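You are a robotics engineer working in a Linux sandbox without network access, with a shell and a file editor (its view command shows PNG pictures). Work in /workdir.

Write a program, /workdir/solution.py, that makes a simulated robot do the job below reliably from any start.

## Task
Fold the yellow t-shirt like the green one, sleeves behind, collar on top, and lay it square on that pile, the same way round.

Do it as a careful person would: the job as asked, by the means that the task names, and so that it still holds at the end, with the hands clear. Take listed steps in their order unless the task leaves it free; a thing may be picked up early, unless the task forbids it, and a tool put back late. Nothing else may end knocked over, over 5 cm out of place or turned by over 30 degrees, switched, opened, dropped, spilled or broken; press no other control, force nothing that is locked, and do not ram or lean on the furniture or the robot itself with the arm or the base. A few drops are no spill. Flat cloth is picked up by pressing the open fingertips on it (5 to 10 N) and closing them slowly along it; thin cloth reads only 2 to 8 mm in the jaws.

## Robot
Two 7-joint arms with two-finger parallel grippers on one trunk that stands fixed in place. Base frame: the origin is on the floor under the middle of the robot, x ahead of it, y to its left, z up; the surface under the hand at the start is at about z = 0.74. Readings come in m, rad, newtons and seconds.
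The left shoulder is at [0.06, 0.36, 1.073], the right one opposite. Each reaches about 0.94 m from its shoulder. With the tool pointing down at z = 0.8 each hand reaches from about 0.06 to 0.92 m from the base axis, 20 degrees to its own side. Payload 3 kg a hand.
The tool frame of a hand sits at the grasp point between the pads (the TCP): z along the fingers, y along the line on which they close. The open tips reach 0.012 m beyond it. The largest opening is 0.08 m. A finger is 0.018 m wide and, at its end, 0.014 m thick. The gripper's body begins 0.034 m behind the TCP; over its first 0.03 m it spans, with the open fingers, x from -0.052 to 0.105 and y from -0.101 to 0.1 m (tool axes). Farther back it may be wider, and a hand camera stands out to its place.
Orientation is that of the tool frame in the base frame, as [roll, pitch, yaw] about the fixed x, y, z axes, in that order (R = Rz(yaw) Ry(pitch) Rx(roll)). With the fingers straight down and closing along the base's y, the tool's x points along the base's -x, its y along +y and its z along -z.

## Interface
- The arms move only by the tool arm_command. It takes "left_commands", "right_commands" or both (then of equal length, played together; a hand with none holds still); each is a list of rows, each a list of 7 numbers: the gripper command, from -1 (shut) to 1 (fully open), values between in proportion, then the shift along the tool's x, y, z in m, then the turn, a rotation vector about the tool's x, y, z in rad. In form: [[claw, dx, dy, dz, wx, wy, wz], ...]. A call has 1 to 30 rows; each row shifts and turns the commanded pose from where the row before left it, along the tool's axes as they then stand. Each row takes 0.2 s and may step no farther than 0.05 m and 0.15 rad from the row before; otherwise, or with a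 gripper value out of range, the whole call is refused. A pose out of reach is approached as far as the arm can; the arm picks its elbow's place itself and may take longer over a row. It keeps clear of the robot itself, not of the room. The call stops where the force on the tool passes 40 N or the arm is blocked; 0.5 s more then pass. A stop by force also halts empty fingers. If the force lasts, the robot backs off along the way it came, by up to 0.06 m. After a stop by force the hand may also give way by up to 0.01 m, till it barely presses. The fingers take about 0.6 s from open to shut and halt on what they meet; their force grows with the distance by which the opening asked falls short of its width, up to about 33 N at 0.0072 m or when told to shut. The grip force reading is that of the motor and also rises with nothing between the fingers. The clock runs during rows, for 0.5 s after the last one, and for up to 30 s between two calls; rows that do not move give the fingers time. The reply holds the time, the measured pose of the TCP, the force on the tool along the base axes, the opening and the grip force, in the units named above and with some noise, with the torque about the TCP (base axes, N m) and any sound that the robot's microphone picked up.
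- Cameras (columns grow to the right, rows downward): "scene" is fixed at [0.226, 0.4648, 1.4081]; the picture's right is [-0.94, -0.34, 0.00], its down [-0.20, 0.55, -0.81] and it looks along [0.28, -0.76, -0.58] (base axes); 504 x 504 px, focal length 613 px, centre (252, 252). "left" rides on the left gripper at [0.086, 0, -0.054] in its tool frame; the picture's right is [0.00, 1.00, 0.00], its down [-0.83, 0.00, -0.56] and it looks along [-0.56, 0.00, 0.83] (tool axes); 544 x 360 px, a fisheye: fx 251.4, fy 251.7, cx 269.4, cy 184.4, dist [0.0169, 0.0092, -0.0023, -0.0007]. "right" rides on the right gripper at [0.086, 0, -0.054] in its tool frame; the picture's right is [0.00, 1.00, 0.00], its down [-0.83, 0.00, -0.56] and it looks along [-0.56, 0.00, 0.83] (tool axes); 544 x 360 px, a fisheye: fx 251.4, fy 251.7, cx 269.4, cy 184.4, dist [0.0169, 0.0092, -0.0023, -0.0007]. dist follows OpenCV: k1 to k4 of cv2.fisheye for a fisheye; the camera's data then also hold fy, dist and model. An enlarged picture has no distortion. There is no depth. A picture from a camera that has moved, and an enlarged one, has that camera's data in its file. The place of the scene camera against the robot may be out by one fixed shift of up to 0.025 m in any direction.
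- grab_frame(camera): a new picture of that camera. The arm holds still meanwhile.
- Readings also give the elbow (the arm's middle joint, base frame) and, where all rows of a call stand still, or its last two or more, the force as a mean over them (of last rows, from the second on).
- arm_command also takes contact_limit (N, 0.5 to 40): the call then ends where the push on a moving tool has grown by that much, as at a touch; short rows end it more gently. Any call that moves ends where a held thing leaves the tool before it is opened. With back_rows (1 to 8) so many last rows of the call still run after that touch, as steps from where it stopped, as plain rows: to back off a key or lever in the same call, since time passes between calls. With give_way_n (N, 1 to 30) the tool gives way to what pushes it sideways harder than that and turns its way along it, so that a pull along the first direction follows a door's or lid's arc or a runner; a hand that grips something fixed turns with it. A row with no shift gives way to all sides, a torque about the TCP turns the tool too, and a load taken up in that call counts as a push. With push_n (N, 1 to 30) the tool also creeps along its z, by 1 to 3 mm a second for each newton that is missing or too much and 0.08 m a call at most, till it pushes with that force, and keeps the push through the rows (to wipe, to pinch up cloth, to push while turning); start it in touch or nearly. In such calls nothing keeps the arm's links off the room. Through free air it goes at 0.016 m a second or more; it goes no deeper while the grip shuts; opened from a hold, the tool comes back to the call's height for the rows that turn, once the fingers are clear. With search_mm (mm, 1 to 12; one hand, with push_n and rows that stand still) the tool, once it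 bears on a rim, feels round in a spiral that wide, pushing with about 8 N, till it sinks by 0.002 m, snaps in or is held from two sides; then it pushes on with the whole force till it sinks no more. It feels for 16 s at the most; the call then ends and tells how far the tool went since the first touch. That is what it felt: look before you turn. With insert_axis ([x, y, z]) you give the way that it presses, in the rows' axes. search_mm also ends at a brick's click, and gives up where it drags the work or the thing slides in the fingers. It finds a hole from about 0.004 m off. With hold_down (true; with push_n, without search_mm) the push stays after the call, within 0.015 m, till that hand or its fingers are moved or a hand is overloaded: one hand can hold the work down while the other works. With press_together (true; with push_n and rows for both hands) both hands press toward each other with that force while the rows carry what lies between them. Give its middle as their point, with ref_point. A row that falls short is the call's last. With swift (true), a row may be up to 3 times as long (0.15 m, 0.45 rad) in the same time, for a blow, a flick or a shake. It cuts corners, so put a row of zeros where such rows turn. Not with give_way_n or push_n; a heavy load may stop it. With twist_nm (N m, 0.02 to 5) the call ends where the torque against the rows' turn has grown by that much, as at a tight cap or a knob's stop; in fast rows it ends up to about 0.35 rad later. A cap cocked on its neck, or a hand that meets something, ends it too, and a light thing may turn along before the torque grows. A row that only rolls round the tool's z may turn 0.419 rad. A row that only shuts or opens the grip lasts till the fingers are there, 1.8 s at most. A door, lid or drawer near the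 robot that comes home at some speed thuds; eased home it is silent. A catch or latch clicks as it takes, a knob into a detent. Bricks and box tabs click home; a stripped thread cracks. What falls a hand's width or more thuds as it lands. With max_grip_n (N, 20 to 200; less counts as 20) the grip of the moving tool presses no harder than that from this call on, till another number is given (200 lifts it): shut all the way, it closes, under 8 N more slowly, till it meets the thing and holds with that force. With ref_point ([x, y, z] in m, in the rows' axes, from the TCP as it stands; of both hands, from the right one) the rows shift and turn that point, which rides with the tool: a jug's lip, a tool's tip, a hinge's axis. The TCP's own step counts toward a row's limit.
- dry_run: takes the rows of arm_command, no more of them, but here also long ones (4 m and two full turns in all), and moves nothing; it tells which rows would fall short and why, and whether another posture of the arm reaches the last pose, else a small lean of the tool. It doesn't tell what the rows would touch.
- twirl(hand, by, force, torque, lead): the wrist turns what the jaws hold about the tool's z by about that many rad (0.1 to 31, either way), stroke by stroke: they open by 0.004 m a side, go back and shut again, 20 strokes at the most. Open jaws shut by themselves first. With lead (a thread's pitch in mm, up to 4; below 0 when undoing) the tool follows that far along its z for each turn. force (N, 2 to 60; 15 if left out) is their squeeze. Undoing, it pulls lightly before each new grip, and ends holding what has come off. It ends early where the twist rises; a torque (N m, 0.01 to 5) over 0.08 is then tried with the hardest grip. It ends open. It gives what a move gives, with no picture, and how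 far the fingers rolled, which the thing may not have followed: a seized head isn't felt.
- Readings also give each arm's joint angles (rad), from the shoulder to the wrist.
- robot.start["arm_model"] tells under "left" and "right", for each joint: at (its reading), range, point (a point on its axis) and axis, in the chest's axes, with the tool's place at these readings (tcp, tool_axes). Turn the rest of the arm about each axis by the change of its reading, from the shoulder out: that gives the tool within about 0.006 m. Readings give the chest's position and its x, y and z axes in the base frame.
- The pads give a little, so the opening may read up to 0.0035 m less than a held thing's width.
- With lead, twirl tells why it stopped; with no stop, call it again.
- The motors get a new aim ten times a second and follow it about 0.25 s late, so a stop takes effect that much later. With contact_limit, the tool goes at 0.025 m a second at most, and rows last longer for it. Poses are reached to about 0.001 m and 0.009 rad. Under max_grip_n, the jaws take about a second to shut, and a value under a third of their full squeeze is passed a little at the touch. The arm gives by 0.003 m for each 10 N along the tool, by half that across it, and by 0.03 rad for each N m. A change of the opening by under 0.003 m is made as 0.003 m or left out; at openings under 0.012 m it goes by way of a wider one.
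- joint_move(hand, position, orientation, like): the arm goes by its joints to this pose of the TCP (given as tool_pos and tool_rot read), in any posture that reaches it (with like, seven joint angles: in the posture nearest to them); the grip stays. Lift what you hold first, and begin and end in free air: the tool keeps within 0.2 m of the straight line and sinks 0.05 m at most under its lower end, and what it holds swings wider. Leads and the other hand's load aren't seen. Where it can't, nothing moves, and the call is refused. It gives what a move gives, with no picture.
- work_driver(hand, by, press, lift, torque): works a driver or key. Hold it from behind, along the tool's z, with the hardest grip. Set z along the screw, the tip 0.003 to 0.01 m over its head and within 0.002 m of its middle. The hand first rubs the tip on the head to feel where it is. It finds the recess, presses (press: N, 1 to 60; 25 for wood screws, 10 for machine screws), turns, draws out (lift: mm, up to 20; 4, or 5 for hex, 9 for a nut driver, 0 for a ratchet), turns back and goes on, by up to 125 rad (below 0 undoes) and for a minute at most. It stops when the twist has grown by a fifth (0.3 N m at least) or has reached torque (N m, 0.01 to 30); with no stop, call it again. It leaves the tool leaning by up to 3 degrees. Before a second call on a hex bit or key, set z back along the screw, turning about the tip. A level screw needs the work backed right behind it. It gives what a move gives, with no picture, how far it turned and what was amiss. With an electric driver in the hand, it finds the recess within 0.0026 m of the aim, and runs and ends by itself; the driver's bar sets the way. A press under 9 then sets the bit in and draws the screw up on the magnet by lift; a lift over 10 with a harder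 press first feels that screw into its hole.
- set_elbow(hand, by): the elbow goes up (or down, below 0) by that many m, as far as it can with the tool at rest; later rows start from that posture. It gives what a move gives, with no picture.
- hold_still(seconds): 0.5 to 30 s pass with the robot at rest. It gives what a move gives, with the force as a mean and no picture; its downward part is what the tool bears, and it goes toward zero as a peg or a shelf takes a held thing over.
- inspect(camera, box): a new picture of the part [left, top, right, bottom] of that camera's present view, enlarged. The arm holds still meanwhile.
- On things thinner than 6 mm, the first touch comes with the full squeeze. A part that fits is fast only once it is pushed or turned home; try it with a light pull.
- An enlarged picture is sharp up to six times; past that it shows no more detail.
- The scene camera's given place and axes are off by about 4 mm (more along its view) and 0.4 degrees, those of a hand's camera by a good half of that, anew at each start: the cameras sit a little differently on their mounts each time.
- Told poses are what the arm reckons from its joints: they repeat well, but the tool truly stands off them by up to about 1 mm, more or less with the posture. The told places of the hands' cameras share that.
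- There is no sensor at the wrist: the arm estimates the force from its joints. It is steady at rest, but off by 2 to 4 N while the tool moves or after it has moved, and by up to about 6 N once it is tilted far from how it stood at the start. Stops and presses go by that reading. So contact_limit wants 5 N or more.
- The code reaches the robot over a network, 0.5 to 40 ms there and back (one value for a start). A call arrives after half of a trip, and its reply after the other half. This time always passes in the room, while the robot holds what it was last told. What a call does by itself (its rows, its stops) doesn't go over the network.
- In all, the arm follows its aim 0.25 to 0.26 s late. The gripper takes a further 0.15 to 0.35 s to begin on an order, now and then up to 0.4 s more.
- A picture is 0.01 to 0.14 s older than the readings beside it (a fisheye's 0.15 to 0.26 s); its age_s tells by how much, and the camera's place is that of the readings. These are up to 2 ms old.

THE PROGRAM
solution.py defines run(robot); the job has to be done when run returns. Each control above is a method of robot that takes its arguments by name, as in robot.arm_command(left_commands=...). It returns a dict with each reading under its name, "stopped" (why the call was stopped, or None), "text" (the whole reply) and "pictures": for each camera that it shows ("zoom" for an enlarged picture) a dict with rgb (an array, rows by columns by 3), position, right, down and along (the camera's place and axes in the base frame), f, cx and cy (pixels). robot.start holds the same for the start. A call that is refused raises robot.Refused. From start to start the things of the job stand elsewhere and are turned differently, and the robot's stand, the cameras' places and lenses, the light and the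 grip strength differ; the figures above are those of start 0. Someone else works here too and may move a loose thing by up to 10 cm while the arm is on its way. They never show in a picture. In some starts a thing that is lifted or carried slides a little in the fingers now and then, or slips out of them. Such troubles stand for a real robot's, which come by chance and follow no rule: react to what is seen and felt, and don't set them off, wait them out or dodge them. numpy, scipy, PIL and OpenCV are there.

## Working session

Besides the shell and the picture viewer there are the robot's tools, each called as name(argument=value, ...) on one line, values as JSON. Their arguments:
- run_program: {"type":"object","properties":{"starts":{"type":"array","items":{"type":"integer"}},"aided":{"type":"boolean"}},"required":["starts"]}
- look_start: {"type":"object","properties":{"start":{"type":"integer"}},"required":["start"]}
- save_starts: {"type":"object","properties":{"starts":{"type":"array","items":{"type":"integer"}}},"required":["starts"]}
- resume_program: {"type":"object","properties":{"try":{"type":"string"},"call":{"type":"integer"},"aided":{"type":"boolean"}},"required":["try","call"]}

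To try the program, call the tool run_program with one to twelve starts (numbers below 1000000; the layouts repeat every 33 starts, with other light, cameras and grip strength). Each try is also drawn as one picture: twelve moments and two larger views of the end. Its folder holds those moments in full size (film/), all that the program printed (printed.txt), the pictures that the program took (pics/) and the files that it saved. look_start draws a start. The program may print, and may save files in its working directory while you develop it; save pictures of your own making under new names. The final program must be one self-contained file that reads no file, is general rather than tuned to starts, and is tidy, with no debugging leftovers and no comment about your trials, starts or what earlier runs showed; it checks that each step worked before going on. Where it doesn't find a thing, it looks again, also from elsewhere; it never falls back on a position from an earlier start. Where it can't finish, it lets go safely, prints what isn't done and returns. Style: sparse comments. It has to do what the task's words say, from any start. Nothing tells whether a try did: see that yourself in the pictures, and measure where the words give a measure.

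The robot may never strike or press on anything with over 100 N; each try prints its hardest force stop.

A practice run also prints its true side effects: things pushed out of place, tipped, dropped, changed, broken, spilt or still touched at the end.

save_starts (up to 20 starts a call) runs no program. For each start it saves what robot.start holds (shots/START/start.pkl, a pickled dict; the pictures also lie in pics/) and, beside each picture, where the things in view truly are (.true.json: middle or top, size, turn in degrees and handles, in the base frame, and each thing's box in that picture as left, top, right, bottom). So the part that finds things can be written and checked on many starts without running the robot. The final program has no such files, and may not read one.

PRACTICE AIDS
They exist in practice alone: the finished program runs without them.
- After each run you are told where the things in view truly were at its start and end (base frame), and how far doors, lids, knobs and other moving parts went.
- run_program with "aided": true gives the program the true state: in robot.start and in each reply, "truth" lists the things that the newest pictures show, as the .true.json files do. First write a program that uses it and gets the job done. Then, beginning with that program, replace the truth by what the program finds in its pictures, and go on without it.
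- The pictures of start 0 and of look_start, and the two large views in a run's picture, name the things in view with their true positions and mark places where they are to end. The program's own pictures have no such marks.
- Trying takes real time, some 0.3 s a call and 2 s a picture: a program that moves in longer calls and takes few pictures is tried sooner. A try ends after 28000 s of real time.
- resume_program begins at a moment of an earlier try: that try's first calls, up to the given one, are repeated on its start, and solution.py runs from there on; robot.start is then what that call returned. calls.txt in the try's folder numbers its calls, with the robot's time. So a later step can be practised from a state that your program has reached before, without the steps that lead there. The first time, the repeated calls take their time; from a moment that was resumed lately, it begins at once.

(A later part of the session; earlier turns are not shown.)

```bash
cd /workdir; ls; diff solution.py dev/sol.py && echo same; wc -l solution.py; sed -n 1,420p solution.py
```

```text
dev
pics
runs
shots
solution.py
start0
same
1170 solution.py
"""Folds the yellow t-shirt and lays it on the pile of folded ones.

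The heap is strung out and spread, laid on its front and folded in from both sides. The pile is
slid to where both hands reach it, the shirt is doubled onto it, and the pile is slid back.
"""
import pickle, time  #D
import cv2
import numpy as np
from scipy import ndimage
from scipy.optimize import least_squares, minimize
from scipy.spatial.transform import Rotation as Rot

HANDS = ("left", "right")
SIDE = {"left": 1, "right": -1}
UP = np.array([0.0, 0.0, 1.0])
TABLE, PILE_TOP, CHEST = 0.74, 0.782, 1.073
PILE = np.array([0.1145, 0.0945])  # half length and half width
TIP = 0.012  # the fingertips beyond the TCP
STRETCH = 0.70  # farthest the wrist goes from the shoulder
BITE = 0.036  # opening of the fingers for a pinch
FOLD = 0.095  # the side folds from the shirt's middle line
ROLL = 0.006  # a fold bulges beyond its line by this much
TAUT = 0.018  # the hands part by this much to keep the shoulders taut

# Half outline of the open shirt: distance from the neck toward the hem, and from the middle line.
HALF = np.array([[0.016, 0], [0.012, 0.03], [0, 0.055], [0.035, 0.135], [0.115, 0.25], [0.195, 0.193],
                 [0.18, 0.158], [0.43, 0.158], [0.43, 0]])
CUFF, HEM = HALF[4], HALF[7]
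LENGTH = HEM[0]
PATTERN = np.vstack([HALF, HALF[-2:0:-1] * [1, -1]])

# Grid of the top views.
RES, X0, X1, Y0, Y1 = 0.002, 0.1, 1.2, -0.7, 0.8
GRID = np.stack(np.meshgrid(np.arange(X1, X0, -RES), np.arange(Y1, Y0, -RES), indexing="ij"), -1)


class Trouble(Exception):
    pass


def note(*a):  #D
    with open("log.txt", "a") as f:  #D
        print(*[np.round(v, 3).tolist() if isinstance(v, (float, np.floating, np.ndarray)) else v for v in a], file=f)  #D
#D
#D
# ---------------------------------------------------------------- geometry

def norm(v):
    return np.linalg.norm(v, axis=-1)


def unit(v):
    return np.asarray(v, float) / (norm(v) + 1e-12)


def perp(v):
    return np.array([-v[1], v[0]])


def heading(v):
    return np.arctan2(v[1], v[0])


def toward(angle):
    return np.array([np.cos(angle), np.sin(angle)])


def wrap(angle):
    return (angle + np.pi) % (2 * np.pi) - np.pi


def turn(axis, angle):
    return cv2.Rodrigues(unit(axis) * angle)[0]


def rotvec(R, S):
    return Rot.from_matrix(R.T @ S).as_rotvec()


class Frame:
    def __init__(self, origin, angle):
        self.origin, self.angle, self.axis = np.asarray(origin, float), wrap(angle), toward(angle)
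        self.axes = np.array([self.axis, perp(self.axis)])

    def out(self, q):
        return self.origin + np.asarray(q, float) @ self.axes

    def into(self, p):
        return (np.asarray(p, float) - self.origin) @ self.axes.T


def corners(pile):
    return pile.out(PILE * [[1, 1], [1, -1], [-1, -1], [-1, 1]])


def off_pile(pile, p):
    return norm(np.maximum(np.abs(pile.into(p)) - PILE, 0))


# ---------------------------------------------------------------- the arms

def down(yaw=0.0, tilt=0.0):
    """Fingers down; yaw 0 has the camera on the robot's side; a tilt above 0 raises the camera."""
    return turn(UP, yaw) @ np.diag([-1.0, 1.0, -1.0]) @ turn([0, 1, 0], tilt)


def outward(h):
    return down(-SIDE[h] * np.pi / 2)


def claw_of(width):
    return width / 0.04 - 1


def shoulder(h):
    return np.array([0.06, 0.36 * SIDE[h], CHEST])


def span(h, p, R):
    """Distance from the shoulder to the wrist."""
    z = R[:, 2]
    arm = np.asarray(p, float) - 0.207 * z - shoulder(h)
    fore = unit(arm) - 0.35 * UP
    return norm(arm - 0.088 * unit(fore - z * (fore @ z)))


def lean(h, p, R):
    """R, with the fingers leant away from the shoulder as far as the reach requires."""
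    if span(h, p, R) < STRETCH:
        return R
    axis = np.cross(p - shoulder(h), UP)
    lo, hi = 0.0, 0.9 + np.clip(1.3 * (p[2] - 0.85), 0, 0.6)
    for _ in range(8):
        mid = (lo + hi) / 2
        lo, hi = (lo, mid) if span(h, p, turn(axis, mid) @ R) < STRETCH else (mid, hi)
    return turn(axis, hi) @ R


def reaches(h, p, R):
    p = np.asarray(p, float)
    return span(h, p, lean(h, p, R)) < STRETCH + 0.003


class Arm:
    """The kinematics of the right arm, which works beside the wall."""

    def __init__(self, model):
        self.model = model
        self.lo, self.hi = np.transpose(model["range"])

    def chain(self, q):
        """The points and axes of the joints, and the tool's position and rotation."""
        R, t, points, axes = np.eye(3), CHEST * UP, [], []
        for axis, p, angle in zip(self.model["axis"], np.array(self.model["point"]), q - np.array(self.model["at"])):
            points.append(R @ p + t)
            axes.append(R @ axis)
            S = turn(axis, angle)
            R, t = R @ S, t + R @ (p - S @ p)
        return np.array(points), np.array(axes), R @ self.model["tcp"] + t, R @ np.transpose(self.model["tool_axes"])

    def jacobian(self, q):
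        points, axes, t, T = self.chain(q)
        return np.c_[np.cross(axes, t - points), axes].T, t, T

    def step(self, q, p, R):
        """The posture at this pose that the least motion of the joints leads to."""
        for share in (1 / 3, 1 / 2, 1):
            J, t, T = self.jacobian(q)
            q = q + share * J.T @ np.linalg.solve(J @ J.T + 1e-4 * np.eye(6), np.r_[p - t, T @ rotvec(T, R)])
        return q

    def sweep(self, q, poses):
        """The least y of elbow and wrist at each of these poses in turn."""
        least = []
        for p, R, *_ in poses:
            q = self.step(q, p, R)
            points, axes, _, _ = self.chain(q)
            least.append(min(points[3, 1] - 0.06 * abs(axes[3, 1]) - 0.06, points[5, 1] - 0.085 * axes[5, 1] - 0.047))
        return np.array(least)

    def swivels(self, q, way):
        """Postures that keep the tool's pose, with the elbow farther and farther round."""
        pose, last = self.chain(q)[2:], way * np.eye(7)[0]
        for k in range(1, 25):
            free = np.linalg.svd(self.jacobian(q)[0])[2][-1]
            last = free * np.sign(free @ last)
            q = self.step(q + 0.14 * last, *pose)
            if (q < self.lo + 0.1).any() or (q > self.hi - 0.1).any():
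                return
            if k % 3 == 0:
                yield q

    def solve(self, p, R, near, elbow=None):
        """The posture near `near` with the elbow at that y, or else with the first joint straight."""
        def error(q):
            points, _, t, T = self.chain(q)
            return np.r_[10 * (t - p), 2 * rotvec(T, R), q[0] if elbow is None else points[3, 1] - elbow, 0.02 * (q - near)]
        return least_squares(error, near, bounds=(self.lo + 0.1, self.hi - 0.1)).x


class Rig:
    def __init__(self, robot):
        self.robot, self.now = robot, robot.start
        self.arm, self.wall = Arm(robot.start["arm_model"]["right"]), -1.0
        self.claw = {h: min(claw_of(self.width(h)), 1.0) for h in HANDS}
        self.claw = {h: c if c > -0.6 else -1.0 for h, c in self.claw.items()}  #D
        self.aim = {h: self.rot(h) for h in HANDS}
        self.n, self.t0 = 0, time.time()  #D

    def pos(self, h):
        return np.array(self.now[h + "_tool_pos"], float)

    def rot(self, h):
        return Rot.from_euler("xyz", self.now[h + "_tool_rot"]).as_matrix()

    def width(self, h):
        return self.now[h + "_width"]

    def holds(self, h):
        return self.claw[h] == -1 and self.width(h) > 0.0008

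    def ask(self, name, **kw):
        try:
            return getattr(self.robot, name)(**kw)
        except self.robot.Refused as why:
            raise Trouble(f"{name} was refused: {why}")

    def call(self, name, **kw):
        self.now = self.ask(name, **kw)
        self.worst = min(getattr(self, "worst", 0), self.clearance())  #D
        return self.now["stopped"]

    def clearance(self):  #D
        model, q = self.robot.start["arm_model"]["right"], np.array(self.now["right_joint angles"])  #D
        R, t, P, A = np.eye(3), CHEST * UP, [], []  #D
        for axis, p, angle in zip(model["axis"], np.array(model["point"]), q - np.array(model["at"])):  #D
            P.append(R @ p + t); A.append(R @ axis); S = turn(axis, angle); R, t = R @ S, t + R @ (p - S @ p)  #D
        return min(P[3][1] - 0.06 * abs(A[3][1]) - 0.06, (P[5] - 0.085 * A[5])[1] - 0.047)  #D
#D
    def log(self, tag=""):  #D
        r = self.now  #D
        s = f"{tag} t={r['clock']:.1f}/{time.time()-self.t0:.0f}"  #D
        for h in HANDS:  #D
            s += f" | {h[0]} {np.round(self.pos(h),3)} F{r[h+'_force']} w{r[h+'_width']}"  #D
        note(s, "el", round(r["right_elbow"][1], 2), "arm", round(getattr(self, "worst", 0), 3))  #D
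        self.worst = 0  #D
#D
    def keep(self, pic, tag, r):  #D
        self.n += 1  #D
        state = {k: v for k, v in self.now.items() if k not in ("pictures", "text", "truth", "arm_model")}  #D
        pickle.dump(dict(pic, truth=r.get("truth"), state=state), open(f"v{self.n:03d}_{tag}.pkl", "wb"))  #D
#D
    def plan(self, legs, speed, spin):
        """A leg is {hand: (position, rotation, claw)}, where None keeps a value, with its own "speed" or "rows"."""
        hands = [h for h in HANDS if any(h in leg for leg in legs)]
        at = {h: (self.pos(h), self.aim[h], self.claw[h]) for h in hands}
        path = [{h: (self.pos(h), self.rot(h), self.claw[h]) for h in hands}]
        for leg in legs:
            goal, n = {}, leg.get("rows", 1)
            for h in hands:
                p, R, c = (a if b is None else b for a, b in zip(at[h], (*leg.get(h, ()), None, None, None)))
                goal[h] = np.asarray(p, float), R, c
                n = max(n, norm(p - at[h][0]) / (0.2 * leg.get("speed", speed)), norm(rotvec(at[h][1], R)) / (0.2 * spin))
            for s in np.linspace(0, 1, int(np.ceil(n)) + 1)[1:]:
                row, last = {}, path[-1]
                for h in hands:
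                    (p, R, _), (q, S, c) = at[h], goal[h]
                    p = p + s * (q - p)
                    row[h] = p, lean(h, p, R @ Rot.from_rotvec(s * rotvec(R, S)).as_matrix()), c
                w = {h: rotvec(last[h][1], row[h][1]) for h in hands}
                for k in np.linspace(0, 1, int(max(map(norm, w.values())) / (0.22 * spin)) + 2)[1:]:
                    path.append({h: (last[h][0] + k * (row[h][0] - last[h][0]),
                                     last[h][1] @ Rot.from_rotvec(k * w[h]).as_matrix(), row[h][2]) for h in hands})
            at = goal
        return path[1:], at

    def rows(self, path):
        path = [{h: (self.pos(h), self.rot(h)) for h in path[0]}] + path
        return {h + "_commands": [[float(v) for v in (b[h][2], *a[h][1].T @ (b[h][0] - a[h][0]), *rotvec(a[h][1], b[h][1]))]
                                  for a, b in zip(path, path[1:])] for h in path[0]}

    def room(self, path, q=None):
        """The right arm's distance from the wall, where it stands and along the path."""
        q = np.array(self.now["right_joint angles"]) if q is None else q
        return self.arm.sweep(q, [(self.pos("right"), self.rot("right"))] + [row["right"] for row in path]) - self.wall

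    def swivel(self, path):
        """Turns the right elbow round its resting hand, as little as keeps it off the wall on this path."""
        room = self.room(path)
        best, steps = min(room.min(), 0.04), []
        for way in (1, -1):
            postures = list(self.arm.swivels(np.array(self.now["right_joint angles"]), way))
            for k, posture in enumerate(postures, 1):
                then = self.room(path, posture)
                if then[0] < min(room[0], 0.03) - 0.01:
                    break
                if min(then.min(), 0.04) - 0.005 * k > best:
                    best, steps = min(then.min(), 0.04) - 0.005 * k, postures[:k]
        p, R = self.pos("right"), self.rot("right")
        for posture in steps[::-2][::-1]:
            self.by_joints(p, R, posture)
        note("   swivel", room.min(), len(steps), self.room(path).min(), self.now["right_joint angles"])  #D

    def spare_wall(self, path):
        """Readies the right arm for this path; returns how many of its rows may follow."""
        n = len(path)
        if self.pos("right")[2] > 0.85:
            for limit in (0.03, 0.02, 0.01):
                if self.room(path).min() < limit:
                    self.swivel(path)
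        elif self.room(path).min() < 0.03:
            n = next((i for i, row in enumerate(path, 1) if row["right"][0][2] > 0.86), n)
        room = self.room(path[:n])
        if room.min() < min(0.005, room[0] - 0.005):
            raise Trouble("the right arm would meet the wall")
        return n

    def route(self, *legs, speed=0.24, spin=1.3, slack=0.015, **options):
        path, end = self.plan(legs, speed, spin)
        while path:
            n = self.spare_wall(path[:30]) if "right" in end else 30
            rows, goal, path = self.rows(path[:n]), path[:n][-1], path[n:]
            text = self.ask("dry_run", **rows)["text"]
            if "short" in text: note("   dry", text[:200].replace("\n", " / "))  #D
            if "other arm" in text:
                raise Trouble("the arms would meet")
            swift = any(norm(r[1:4]) > 0.0495 or norm(r[4:]) > 0.149 for v in rows.values() for r in v)
            stopped = self.call("arm_command", **rows, swift=swift, **options)
            self.claw.update({h: goal[h][2] for h in end})
            if stopped or max(norm(self.pos(h) - goal[h][0]) for h in end) > slack:
                note("   !!", [np.round(goal[h][0], 3) for h in end], [l[:200] for l in self.now["text"].split("\n") if not l.startswith(("left_", "right_", "chest", "clock", "left joints", "right joints"))])  #D
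                self.log("trouble")  #D
                self.aim.update({h: self.rot(h) for h in end})
                raise Trouble(stopped or "a pose was out of reach")
        self.aim.update({h: end[h][1] for h in end})

    def hurry(self, *legs):
        self.route(*legs, speed=0.45, spin=2.0, slack=0.03)

    def by_joints(self, p, R, posture):
        stopped = self.call("joint_move", hand="right", position=p.tolist(),
                            orientation=Rot.from_matrix(R).as_euler("xyz").tolist(), like=posture.tolist())
        if stopped:
            self.aim["right"] = self.rot("right")
            raise Trouble(stopped)

    def swing(self, p, R, near, elbow=None):
        """Takes the right arm there by its joints, to a posture that keeps off the wall."""
        p = np.asarray(p, float)
        S = lean("right", p, R)
        self.by_joints(p, S, self.arm.solve(p, S, near, elbow))
        self.aim["right"] = R
        note("   swing", self.now["right_joint angles"])  #D

    def tuck_right(self):
        self.swing([0.33, -0.30, 1.15], down(0.5), [0, -0.9, 0.2, 2.6, 0.2, 1.4, -0.5])

    def picture(self, h, box=None, tag=""):
        if box is None:
            r = self.ask("grab_frame", camera=h)  #D
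            self.keep(r["pictures"][h], f"{tag}_{h[0]}", r)  #D
            return r["pictures"][h]  #D
            return self.ask("grab_frame", camera=h)["pictures"][h]
        r = self.ask("inspect", camera=h, box=[int(b) for b in box])  #D
        self.keep(r["pictures"]["zoom"], f"{tag}_{h[0]}z", r)  #D
        return r["pictures"]["zoom"]  #D
        return self.ask("inspect", camera=h, box=[int(b) for b in box])["pictures"]["zoom"]

    def close_up(self, h, pic, points, tag=""):
        """An enlarged picture that takes in these points."""
        size = pic["rgb"].shape[1::-1]
        uv = project(pic, points).clip(0, size)
        lo, hi = np.maximum(uv.min(0) - 14, 0), np.minimum(uv.max(0) + 14, size)
        return self.picture(h, [*lo, *hi], tag) if (hi - lo).min() > 40 else pic


# ---------------------------------------------------------------- pictures

def project(pic, points):
    d = np.asarray(points, float) - pic["position"]
    x, y, z = d @ pic["right"], d @ pic["down"], d @ pic["along"]
    if pic.get("model") == "fisheye":
        r = np.hypot(x, y) + 1e-12
        t = np.arctan2(r, z)
        s = np.where(t < 1.05, t * np.polyval([*pic["dist"][::-1], 1], t * t) / r, 1e6)
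    else:
        s = np.where(z > 1e-3, 1 / np.maximum(z, 1e-3), 1e6)
    return np.stack([pic["cx"] + pic["f"] * x * s, pic["cy"] + pic.get("fy", pic["f"]) * y * s], -1)


def at_height(xy, z):
    return np.concatenate([xy, np.full(np.shape(xy)[:-1] + (1,), z)], -1)


def resample(pic, xy, z):
    uv = project(pic, at_height(xy, z)).clip(-9, 9999).astype(np.float32)
    return cv2.remap(pic["rgb"], uv[..., 0], uv[..., 1], cv2.INTER_LINEAR)


def to_px(p):
    return (np.array([X1, Y1]) - p)[..., ::-1] / RES


def biggest(m):
    n, labels, stats, _ = cv2.connectedComponentsWithStats(m.astype(np.uint8))
    return labels == 1 + np.argmax(stats[1:, 4]) if n > 1 else labels > 0


def opened(m, k):
    return cv2.morphologyEx(m.astype(np.uint8), cv2.MORPH_OPEN, np.ones((k, k), np.uint8)) > 0


def area(m):
    return m.sum() * RES ** 2


def outline(m):
    c = max(cv2.findContours(m.astype(np.uint8), cv2.RETR_EXTERNAL, cv2.CHAIN_APPROX_NONE)[0], key=len)[:, 0]
    return GRID[c[:, 1], c[:, 0]]
```

```bash
cd /workdir; sed -n 420,800p solution.py
```

```text
def colours(pic, z):
    """Masks on the top view at that height; the table's wood is the reference for the colour cast."""
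    f = np.log(cv2.GaussianBlur(resample(pic, GRID, z).astype(np.float32), (0, 0), 0.8) + 2)
    gr, bl, lum = f[..., 1] - f[..., 0], f[..., 2] - f[..., :2].mean(-1), f[..., 1]
    woody = (gr > -0.4) & (gr < 0) & (bl > -0.62) & (bl < -0.15) & (lum > 3.5)
    if woody.sum() < 100:
        raise Trouble("the table is not in view")
    gr, bl = gr - np.median(gr[woody]), bl - np.median(bl[woody])
    return dict(yellow=(bl < -0.36) & (gr > -0.27) & (gr < 0.1), green=(gr > 0.4) & (bl < 0.68), blueness=bl,
                wood=(np.abs(bl) < 0.25) & (np.abs(gr) < 0.12) & (lum > 2.5))


def cloth_mask(pics, z=TABLE + 0.006):
    seen = [colours(p, z) for p in pics]
    m = np.any([s["yellow"] for s in seen], 0) & ~np.any([opened(s["wood"], 2) for s in seen], 0)
    return ndimage.binary_fill_holes(biggest(opened(m, 3)))


def depth_map(m):
    """Distance from the outline, positive inside."""
    inside, outside = (cv2.distanceTransform(k.astype(np.uint8), cv2.DIST_L2, 5) for k in (m, ~m))
    return RES * np.where(m, inside - 0.5, 0.5 - outside)


def sample(image, p):
    uv = to_px(p)
    return ndimage.map_coordinates(image, [uv[..., 1], uv[..., 0]], order=1, mode="nearest")


def filled(polygon):
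    return cv2.fillPoly(np.zeros(GRID.shape[:2], np.uint8), [np.round(16 * to_px(polygon)).astype(np.int32)], 1, shift=4) > 0


def rim(polygon, step=0.008):
    """Points along a polygon and their outward normals."""
    points, normals = [], []
    sign = -np.sign(cv2.contourArea(polygon.astype(np.float32), True))
    for a, b in zip(polygon, np.roll(polygon, -1, 0)):
        n = int(round(norm(b - a) / step))
        points += [a + (b - a) * (k + 0.5) / n for k in range(n)]
        normals += [sign * perp(unit(b - a))] * n
    return np.array(points), np.array(normals)


def folded(*sides):
    """The pattern with these sides folded in."""
    return np.c_[PATTERN[:, 0], PATTERN[:, 1].clip(-FOLD if -1 in sides else -1, FOLD if 1 in sides else 1)]


def fit_pattern(m, pattern=PATTERN, near=None):
    """The pose of the pattern that shares most outline with the mask and leaves little cloth outside."""
    depth, shape = depth_map(m), depth_map(filled(pattern + [0.4, 0]))
    points, normals = rim(pattern)
    cloth = GRID[::5, ::5][m[::5, ::5]]

    def score(origins, angle, band):
        axes = Frame([0, 0], angle).axes
        inner, outer = (np.clip(sample(depth, origins[:, None] + (points + s * band * normals) @ axes) / band, -1, 1) for s in (-1, 1))
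        stray = np.clip(-sample(shape, (cloth - origins[:, None]) @ axes.T + [0.4, 0]) / 0.02, 0, 1)
        return (np.clip((inner - outer) / 2, 0, 1) ** 2).mean(1) - 1.5 * stray.mean(1)

    C = outline(m)
    N = (np.roll(C, -4, 0) - np.roll(C, 4, 0))[::3]
    N = np.sign(cv2.contourArea(C.astype(np.float32), True)) * np.c_[N[:, 1], -N[:, 0]] / (norm(N)[:, None] + 1e-9)
    guesses = []
    for angle in np.radians(np.arange(0, 360, 5)) if near is None else near + np.radians(np.arange(-20, 21, 4)):
        axes = Frame([0, 0], angle).axes
        i, j = np.nonzero(N @ (normals @ axes).T > 0.94)
        votes = np.histogram2d(*(C[::3][i] - (points @ axes)[j]).T, bins=[np.arange(-0.3, 1.6, 0.01), np.arange(-1.1, 1.2, 0.01)])[0]
        votes = cv2.GaussianBlur(votes, (0, 0), 0.8)
        peaks = np.argwhere((votes == cv2.dilate(votes, np.ones((3, 3)))) & (votes >= 0.4 * votes.max()))
        origins = peaks[np.argsort(-votes[tuple(peaks.T)])[:8]] * 0.01 + [-0.295, -1.095]
        s = score(origins, angle, 0.012)
        guesses.append((s.max(), *origins[s.argmax()], angle))
    simplex = np.vstack([np.zeros(3), np.diag([0.008, 0.008, 0.04])])
    best = min((minimize(lambda v: -score(v[None, :2], v[2], 0.008)[0], guess[1:], method="Nelder-Mead",
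                         options=dict(initial_simplex=guess[1:] + simplex, xatol=1e-3, fatol=2e-3))
                for guess in sorted(guesses)[-8:]), key=lambda fit: fit.fun)
    return Frame(best.x[:2], best.x[2]), -best.fun


def misfit(m, polygon, margin=0.012):
    """Area of the polygon that the cloth leaves bare, and of cloth outside it."""
    depth = depth_map(filled(polygon))
    return area(~m & (depth > margin)), area(m & (depth < -margin))


def neckline(pics, F, z=TABLE + 0.004):
    """How plainly the stitches of the deep front neckline show."""
    q = np.stack(np.meshgrid(np.arange(-0.03, 0.11, 0.001), np.arange(-0.09, 0.09, 0.001), indexing="ij"), -1)
    a = np.linspace(-1.0, 1.0, 41)
    deep, wide, shift, skew = (v[..., None] for v in np.meshgrid(np.arange(50, 73), [49, 54, 59], np.arange(-9, 10, 3), np.arange(-6, 7, 3)))
    rows = np.round(30 + deep - 50 * (1 - np.cos(a)) + skew * np.sin(a)).astype(int)
    columns = np.round(90 + shift + wide * np.sin(a)).astype(int)
    best = 0
    for pic in pics:
        lum = np.log(resample(pic, F.out(q), z)[..., :2].mean(-1).astype(np.float32) + 4)
        dark = cv2.GaussianBlur(lum, (0, 0), 3.5) - cv2.GaussianBlur(lum, (0, 0), 1.0)
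        best = max(best, np.percentile(dark[rows, columns], 30, axis=-1).max())
    return best


def rectangle(m):
    """The frame of the rectangle round the mask, along its longer side, and its size."""
    C = outline(m)
    centre, size, angle = cv2.minAreaRect((1000 * C).astype(np.float32))
    F = Frame(np.array(centre) / 1000, np.radians(angle + 90 * (size[1] > size[0])))
    Q, size = F.into(C), np.sort(size)[::-1] / 1000
    sides = [Q[(np.abs(Q[:, 0]) < 0.35 * size[0]) & (k * Q[:, 1] > 0.3 * size[1])] for k in (1, -1)]
    slope = np.mean([np.polyfit(*q.T, 1)[0] if len(q) > 20 else 0 for q in sides])
    return Frame(F.origin, F.angle + slope), size


def pile_frame(m):
    """The frame of a folded shirt, pointing to the end that has the notch of the collar."""
    F, size = rectangle(m)
    if np.abs(size / 2 - PILE).max() > 0.02:
        return None
    s, t = F.into(GRID[m]).T
    notch = [(k * s)[np.abs(np.abs(t) - 0.05) < 0.012].max() - (k * s)[np.abs(t) < 0.012].max() for k in (1, -1)]
    note("   pile", F.origin, np.degrees(F.angle), size, "notch", np.array(notch))  #D
    F = Frame(F.origin, F.angle + np.pi * (notch[1] > notch[0]))
    return Frame(F.out([0.005, 0]), F.angle)


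# ---------------------------------------------------------------- the workplace

class Site:
    """The table's near edge (x) and its edge by the wall (y), the other things on it, and the pile."""

    def __init__(self, g):
        for x, z in ((0.40, 1.22), (0.55, 1.25), (0.48, 1.1)):
            g.hurry({"left": ([x, 0.12, z + 0.03], down()), "right": ([x + 0.02, -0.26, z], down())})
            seen = [colours(g.picture(h, tag="site"), TABLE) for h in HANDS]
            yellow, wood, green = (np.any([s[k] for s in seen], 0) for k in ("yellow", "wood", "green"))
            shirt, pile = biggest(opened(yellow, 3)), biggest(opened(green, 5))
            if area(shirt) > 0.01 and area(pile) > 0.02:
                break
        else:
            raise Trouble("the shirt or the pile is not in view")
        x, y = GRID[:, 0, 0], GRID[0, :, 1]
        bare = opened(seen[0]["wood"] | shirt | pile, 3)
        self.edge = x[biggest((bare[:, (y > -0.15) & (y < 0.35)].mean(1) > 0.6)[:, None])[:, 0]].min()
        share = (wood & (np.abs(seen[0]["blueness"]) < 0.15) | pile)[(x > self.edge + 0.02) & (x < self.edge + 0.5)].mean(0)
        self.wall = g.wall = y[biggest(((share > 0.4) | (y > GRID[pile][:, 1].mean()))[:, None])[:, 0]].min()
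        other = opened(~seen[0]["wood"] & ~ndimage.binary_dilation(shirt, iterations=12), 4)
        other &= (GRID[..., 0] > self.edge + 0.03) & (GRID[..., 0] < min(self.edge + 0.55, 0.9)) & (GRID[..., 1] > 0.15)
        self.high = GRID[other][:, 1].min(initial=0.5)
        self.pile = Frame(GRID[seen[1]["green"] & pile].mean(0) if area(seen[1]["green"] & pile) > 0.02 else GRID[pile].mean(0), 0)
        self.shirt = GRID[shirt].mean(0)
        self.home = None  # where the pile stood, once it has been slid
        self.line = max(self.edge + 0.16, 0.48)
        note("site", self.edge, self.wall, self.high, self.pile.origin, self.shirt)  #D

    @property
    def low(self):
        return corners(self.pile)[:, 1].max() + 0.012

    def free(self, p, R, width):
        """Whether a hand at this pose is clear of the table, the pile and the wall."""
        finger = width / 2 + 0.035
        hull = p + np.array([[0, finger, -0.02], [0, -finger, -0.02], [0.1, 0, -0.045], [-0.052, 0, -0.055],
                             *[[a, b, -0.034] for a in (-0.025, 0.025) for b in (-0.1, 0.1)]]) @ R.T
        floor = np.where(off_pile(self.pile, hull[:, :2]) < 0.012, PILE_TOP, TABLE)
        return (hull[:, 2] > floor + 0.003).all() and hull[:, 1].min() > self.wall + 0.01


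def over_pile(g, site, shift=(0, 0), z=1.12):
    """Takes the right hand above the pile and returns a close-up of it."""
    c = site.pile.origin + shift
    if g.pos("left")[1] < c[1] + 0.45 or g.pos("left")[2] < 1.0:
        g.hurry({"left": ([0.48, max(c[1] + 0.5, 0.25), 1.2], outward("left"), 1.0)})
    x = np.clip(c[0], 0.45, 0.68)
    g.swing([x, max(c[1] + 0.05, site.wall + 0.2), z], down(-1.5), [0, -0.2, 0.1, 2.1, 0.2, 1.2, 1.5])
    box = c + np.array([[a, b] for a in (-0.2, 0.2) for b in (-0.27, 0.2)])
    return g.close_up("right", g.picture("right", tag="pile"), at_height(box, TABLE), "pile")


def find_pile(g, site):
    for shift, z in (((0, 0), 1.12), ((0, 0.08), 1.25), ((0.1, 0.05), 1.25), ((-0.1, 0.05), 1.25)):
        pic = over_pile(g, site, shift, z)
        m = biggest(opened(colours(pic, PILE_TOP - 0.004)["green"], 5))
        pile = pile_frame(m) if m.any() else None
        if pile:
            site.pile = pile
            step = np.gradient(np.median(colours(pic, TABLE)["blueness"][np.abs(GRID[:, 0, 0] - pile.origin[0]) < 0.1], 0))
            step[np.abs(GRID[0, :, 1] - site.wall) > 0.025] = 0
            if step.max() > 0.03 and pile.origin[1] < site.wall + 0.25:
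                site.wall = g.wall = GRID[0, step.argmax(), 1]
            note("pile", pile.origin, np.degrees(pile.angle), "wall", site.wall, step.max(), [(t["centre"][:2], t["yaw"] + 90) for t in g.robot.grab_frame(camera="right").get("truth") or [] if "folded" in t["name"]])  #D
            return
    raise Trouble("the pile is not in view")


def view(g, site, tag=""):
    """Looks at the shirt with both hands; returns its mask and the close-ups."""
    x, y = site.shirt
    for x, y, z in ((x, y, 1.17), (x, y, 1.27), (0.55, -0.15, 1.27), (0.55, 0.2, 1.27)):
        y = np.clip(y, site.wall + 0.38, 0.25)
        g.hurry({h: ([np.clip(x, 0.48, 0.62), y + SIDE[h] * 0.17, z], outward(h), 1.0) for h in HANDS})
        pics = [g.picture(h, tag=tag) for h in HANDS]
        m = cloth_mask(pics)
        if area(m) > 0.012:
            pics = [g.close_up(h, pic, at_height(outline(m), TABLE), tag) for h, pic in zip(HANDS, pics)]
            m = cloth_mask(pics)
            site.shirt = GRID[m].mean(0)
            g.log(tag)  #D
            return m, pics
    raise Trouble("the shirt is not in view")


# ---------------------------------------------------------------- handling cloth

def pinch_pose(site, h, p, across, prefer, width=BITE, floor=TABLE):
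    """The tool rotation that closes most nearly along `across` at p, or None."""
    p = np.array([*p, floor + 0.016])
    azimuth = heading(p - shoulder(h))
    options = []
    for skew in (0, 0.35, -0.35, 0.7, -0.7, 1.2, -1.2):
        for yaw in heading(across) + skew + np.pi * np.arange(-2.5, 3):
            if -3.5 < SIDE[h] * (yaw - azimuth) < 1.7:
                options += [(3 * abs(skew) + abs(wrap(yaw - prefer)) + 2 * abs(tilt), yaw, tilt)
                            for tilt in (0, 0.12, -0.12, 0.24, -0.24, 0.36, -0.36, 0.48, 0.6)]
    for _, yaw, tilt in sorted(options):
        R = down(yaw, tilt)
        if span(h, p, R) < STRETCH - 0.003 and site.free(p, R, width):
            return R


def pinch(g, spots, width=BITE, top=TABLE + 0.006):
    """Presses the open fingers on {hand: (xy, rotation)} and shuts them; tells whether all hold cloth."""
    claw = claw_of(width)
    g.hurry({h: ([*p, top + 0.12], R, claw) for h, (p, R) in spots.items()})
    g.route({h: ([*p, top + 0.06],) for h, (p, R) in spots.items()},
            {h: ([*p, top + TIP],) for h, (p, R) in spots.items()} | {"rows": 3}, slack=0.03)
    g.log("  near")  #D
    rows = [[float(c), 0, 0, 0, 0, 0, 0] for c in [claw, *np.linspace(claw, -1, 4)]]
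    g.call("arm_command", **{h + "_commands": rows for h in spots}, push_n=6.0)
    g.claw.update({h: -1.0 for h in spots})
    g.log("  shut")  #D
    if all(g.holds(h) for h in spots):
        return True
    release(g, spots)
    return False


def release(g, hands, shift=(0, 0)):
    g.route({h: (None, None, claw_of(0.025)) for h in hands} | {"rows": 2})
    g.route(*[{h: (g.pos(h) + [*shift, rise],) for h in hands} for rise in (0.02, 0.08)], slack=0.03)


def check_hold(g, hands):
    if not all(g.holds(h) for h in hands):
        raise Trouble("the cloth slipped out")


def let_go(g, site):
    """Lays whatever is held on the free part of the table and lifts the open hands."""
    held = [h for h in HANDS if g.holds(h)]
    shut = [h for h in HANDS if g.claw[h] == -1]
    steps = []
    if held and max(g.pos(h)[2] for h in held) > 0.85:
        mid = np.mean([g.pos(h) for h in held], 0)
        x, y, drop = site.line, (site.low + site.high) / 2, min(g.pos(h)[2] for h in shut) - 0.80
        legs = [{h: (g.pos(h) + [x + dx - mid[0], y - mid[1], dz],) for h in shut} for dx, dz in ((0.1, 0), (-0.08, -drop))]
        steps.append(lambda: g.route(*legs, slack=0.1))
        site.shirt = np.array([x, y])
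    apart = 0.04 * unit(g.pos("left") - g.pos("right"))
    steps += [lambda: g.route({h: (None, None, claw_of(0.04)) for h in HANDS} | {"rows": 3}),
              lambda: g.route({h: (g.pos(h) + 0.06 * UP,) for h in HANDS}, slack=0.1),
              lambda: g.route({h: (g.pos(h) + SIDE[h] * apart * (g.pos(h)[1] > site.wall + 0.25),) for h in HANDS}, slack=0.1)]
    steps += [lambda h=h: g.route({h: ([*g.pos(h)[:2], max(g.pos(h)[2], 0.9)],)}, {h: ([0.5, 0.22 * SIDE[h], 1.12],)}, slack=0.1)
              for h in HANDS * 2] + [g.tuck_right]
    for step in steps:
        try:
            step()
        except Trouble:
            pass


# ---------------------------------------------------------------- from the heap to an open shirt

def tip_spot(site, h, m, rank, inset):
    """Where and how to pinch the point of the outline that ranks highest among those in reach."""
    C, P = outline(m)[::2], GRID[m]
    for tip in C[np.argsort(-rank(C))]:
        way = unit(tip - P[norm(P - tip) < 0.045].mean(0))
        p = tip - inset * way
        floor = PILE_TOP if off_pile(site.pile, p) < 0.02 else TABLE
        if p[0] > site.edge + 0.015 and reaches(h, [*p, floor + 0.016], down()):
            R = pinch_pose(site, h, p, perp(way), -SIDE[h] * np.pi / 2, 0.05, floor)
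            if R is not None:
                return p, R, floor
    raise Trouble("the shirt is out of reach")


def take_tip(g, site, h, m, rank, inset=0.018, thick=0.008):
    p, R, floor = tip_spot(site, h, m, rank, inset)
    return pinch(g, {h: (p, R)}, 0.05, floor + thick)


def string_out(g, site):
    """Shakes out what the left hand holds and draws it along the table."""
    x, y0 = site.line, site.low + 0.06
    y1 = min(y0 + 0.55, site.high - 0.06)
    top, p = TABLE + 0.54, g.pos("left")
    shake = [{"left": ([x, y0 + 0.1, z],), "speed": 0.6} for z in (top - 0.11, top, top - 0.11, top)]
    g.route({"left": (p + 0.12 * UP,)}, {"left": ([x, y0 + 0.1, top], outward("left")), "speed": 0.35}, *shake,
            {"left": ([x, y0, top - 0.03],)}, spin=2.0, slack=0.04)
    check_hold(g, ["left"])
    g.route({"left": ([x, y1 - 0.04, 0.80],), "speed": 0.3},
            {"left": ([x, y1, 0.775],), "right": ([x - 0.03, y1 - 0.42, 1.13], outward("right")), "speed": 0.4}, spin=2.0)
    site.shirt = np.array([x, y1 - 0.2])


def trail(g, site):
    """The mask of the strung-out shirt and the distance of its points from the left hand."""
    pic = g.picture("right", tag="trail")
    m = cloth_mask([pic])
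    if area(m) < 0.008:
        raise Trouble("the shirt is not in view")
    hand = g.pos("left")[:2]
    return cloth_mask([g.close_up("right", pic, at_height(outline(m), TABLE), "trail")]), lambda P: norm(P - hand) * (P[:, 1] < hand[1])


def spread(g, site):
    """Shakes out what both hands hold by its ends and lays it down, drawing it away from the robot."""
    gap, y = norm(g.pos("left") - g.pos("right")) + 0.005, min((site.low + site.high) / 2, site.low + 0.34)
    end = np.clip(site.edge + 0.38, 0.72, 0.8)
    x, top = max(site.line, 0.52), TABLE + 0.35

    def both(x, z, slack=0.0, **pace):
        return {h: ([x, y + SIDE[h] * (gap - slack) / 2, z], outward(h)) for h in HANDS} | pace
    shake = [both(x + 0.05, top - 0.05, 0.08, speed=0.5), both(x - 0.03, top + 0.04, speed=0.6)] * 2
    g.route({h: (g.pos(h) + 0.1 * UP,) for h in HANDS}, both(x, top), *shake, both(end - 0.3, top), speed=0.3, slack=0.04)
    check_hold(g, HANDS)
    g.route(both(end - 0.3, top - 0.05), both(end - 0.04, 0.79), both(end, 0.765), slack=0.03)
    release(g, HANDS)
    site.shirt = np.array([end - 0.15, y])


def unfold(g, site, m, attempt):
    """What trails farthest behind a held point is a corner; two such corners lie across the shirt."""
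    g.tuck_right()
    way = toward(2.1 * attempt - 0.1)
    if not take_tip(g, site, "left", m, lambda C: C @ way, 0.022, 0.017):
        return
    for k in range(4):
        string_out(g, site)
        m, distance = trail(g, site)
        note("length", distance(outline(m)).max())  #D
        if distance(outline(m)).max() > (0.43, 0.43, 0.38, 0.3)[k]:
            break
        release(g, ["left"])
        g.tuck_right()
        if not take_tip(g, site, "left", m, distance):
            return
    for inset in (0.018, 0.028):
        if take_tip(g, site, "right", m, distance, inset):
            return spread(g, site)
        g.hurry({"right": ([site.line - 0.03, g.pos("left")[1] - 0.42, 1.13], outward("right"))})
        m, distance = trail(g, site)
    release(g, ["left"])


# ---------------------------------------------------------------- the side folds

def side_spots(site, m, F, side):
    """The cuff and the hem corner of one side in the pattern's frame, and how far they are out of place."""
    Q = F.into(GRID[m]) * [1, side]
    found = []
    for q, way, radius in ((CUFF, [-0.1, 1], 0.06), (HEM, [1, 1], 0.08)):
        near = Q[norm(Q - q) < radius]
        if len(near) < 20:
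            return None
        found.append(near[np.argmax(near @ way)])
    spots = (np.array(found) + [[0.004, -0.016], [-0.018, -0.006]]) * [1, side]
    P = F.out(spots)
    if P[:, 0].min() < site.edge + 0.012:
```

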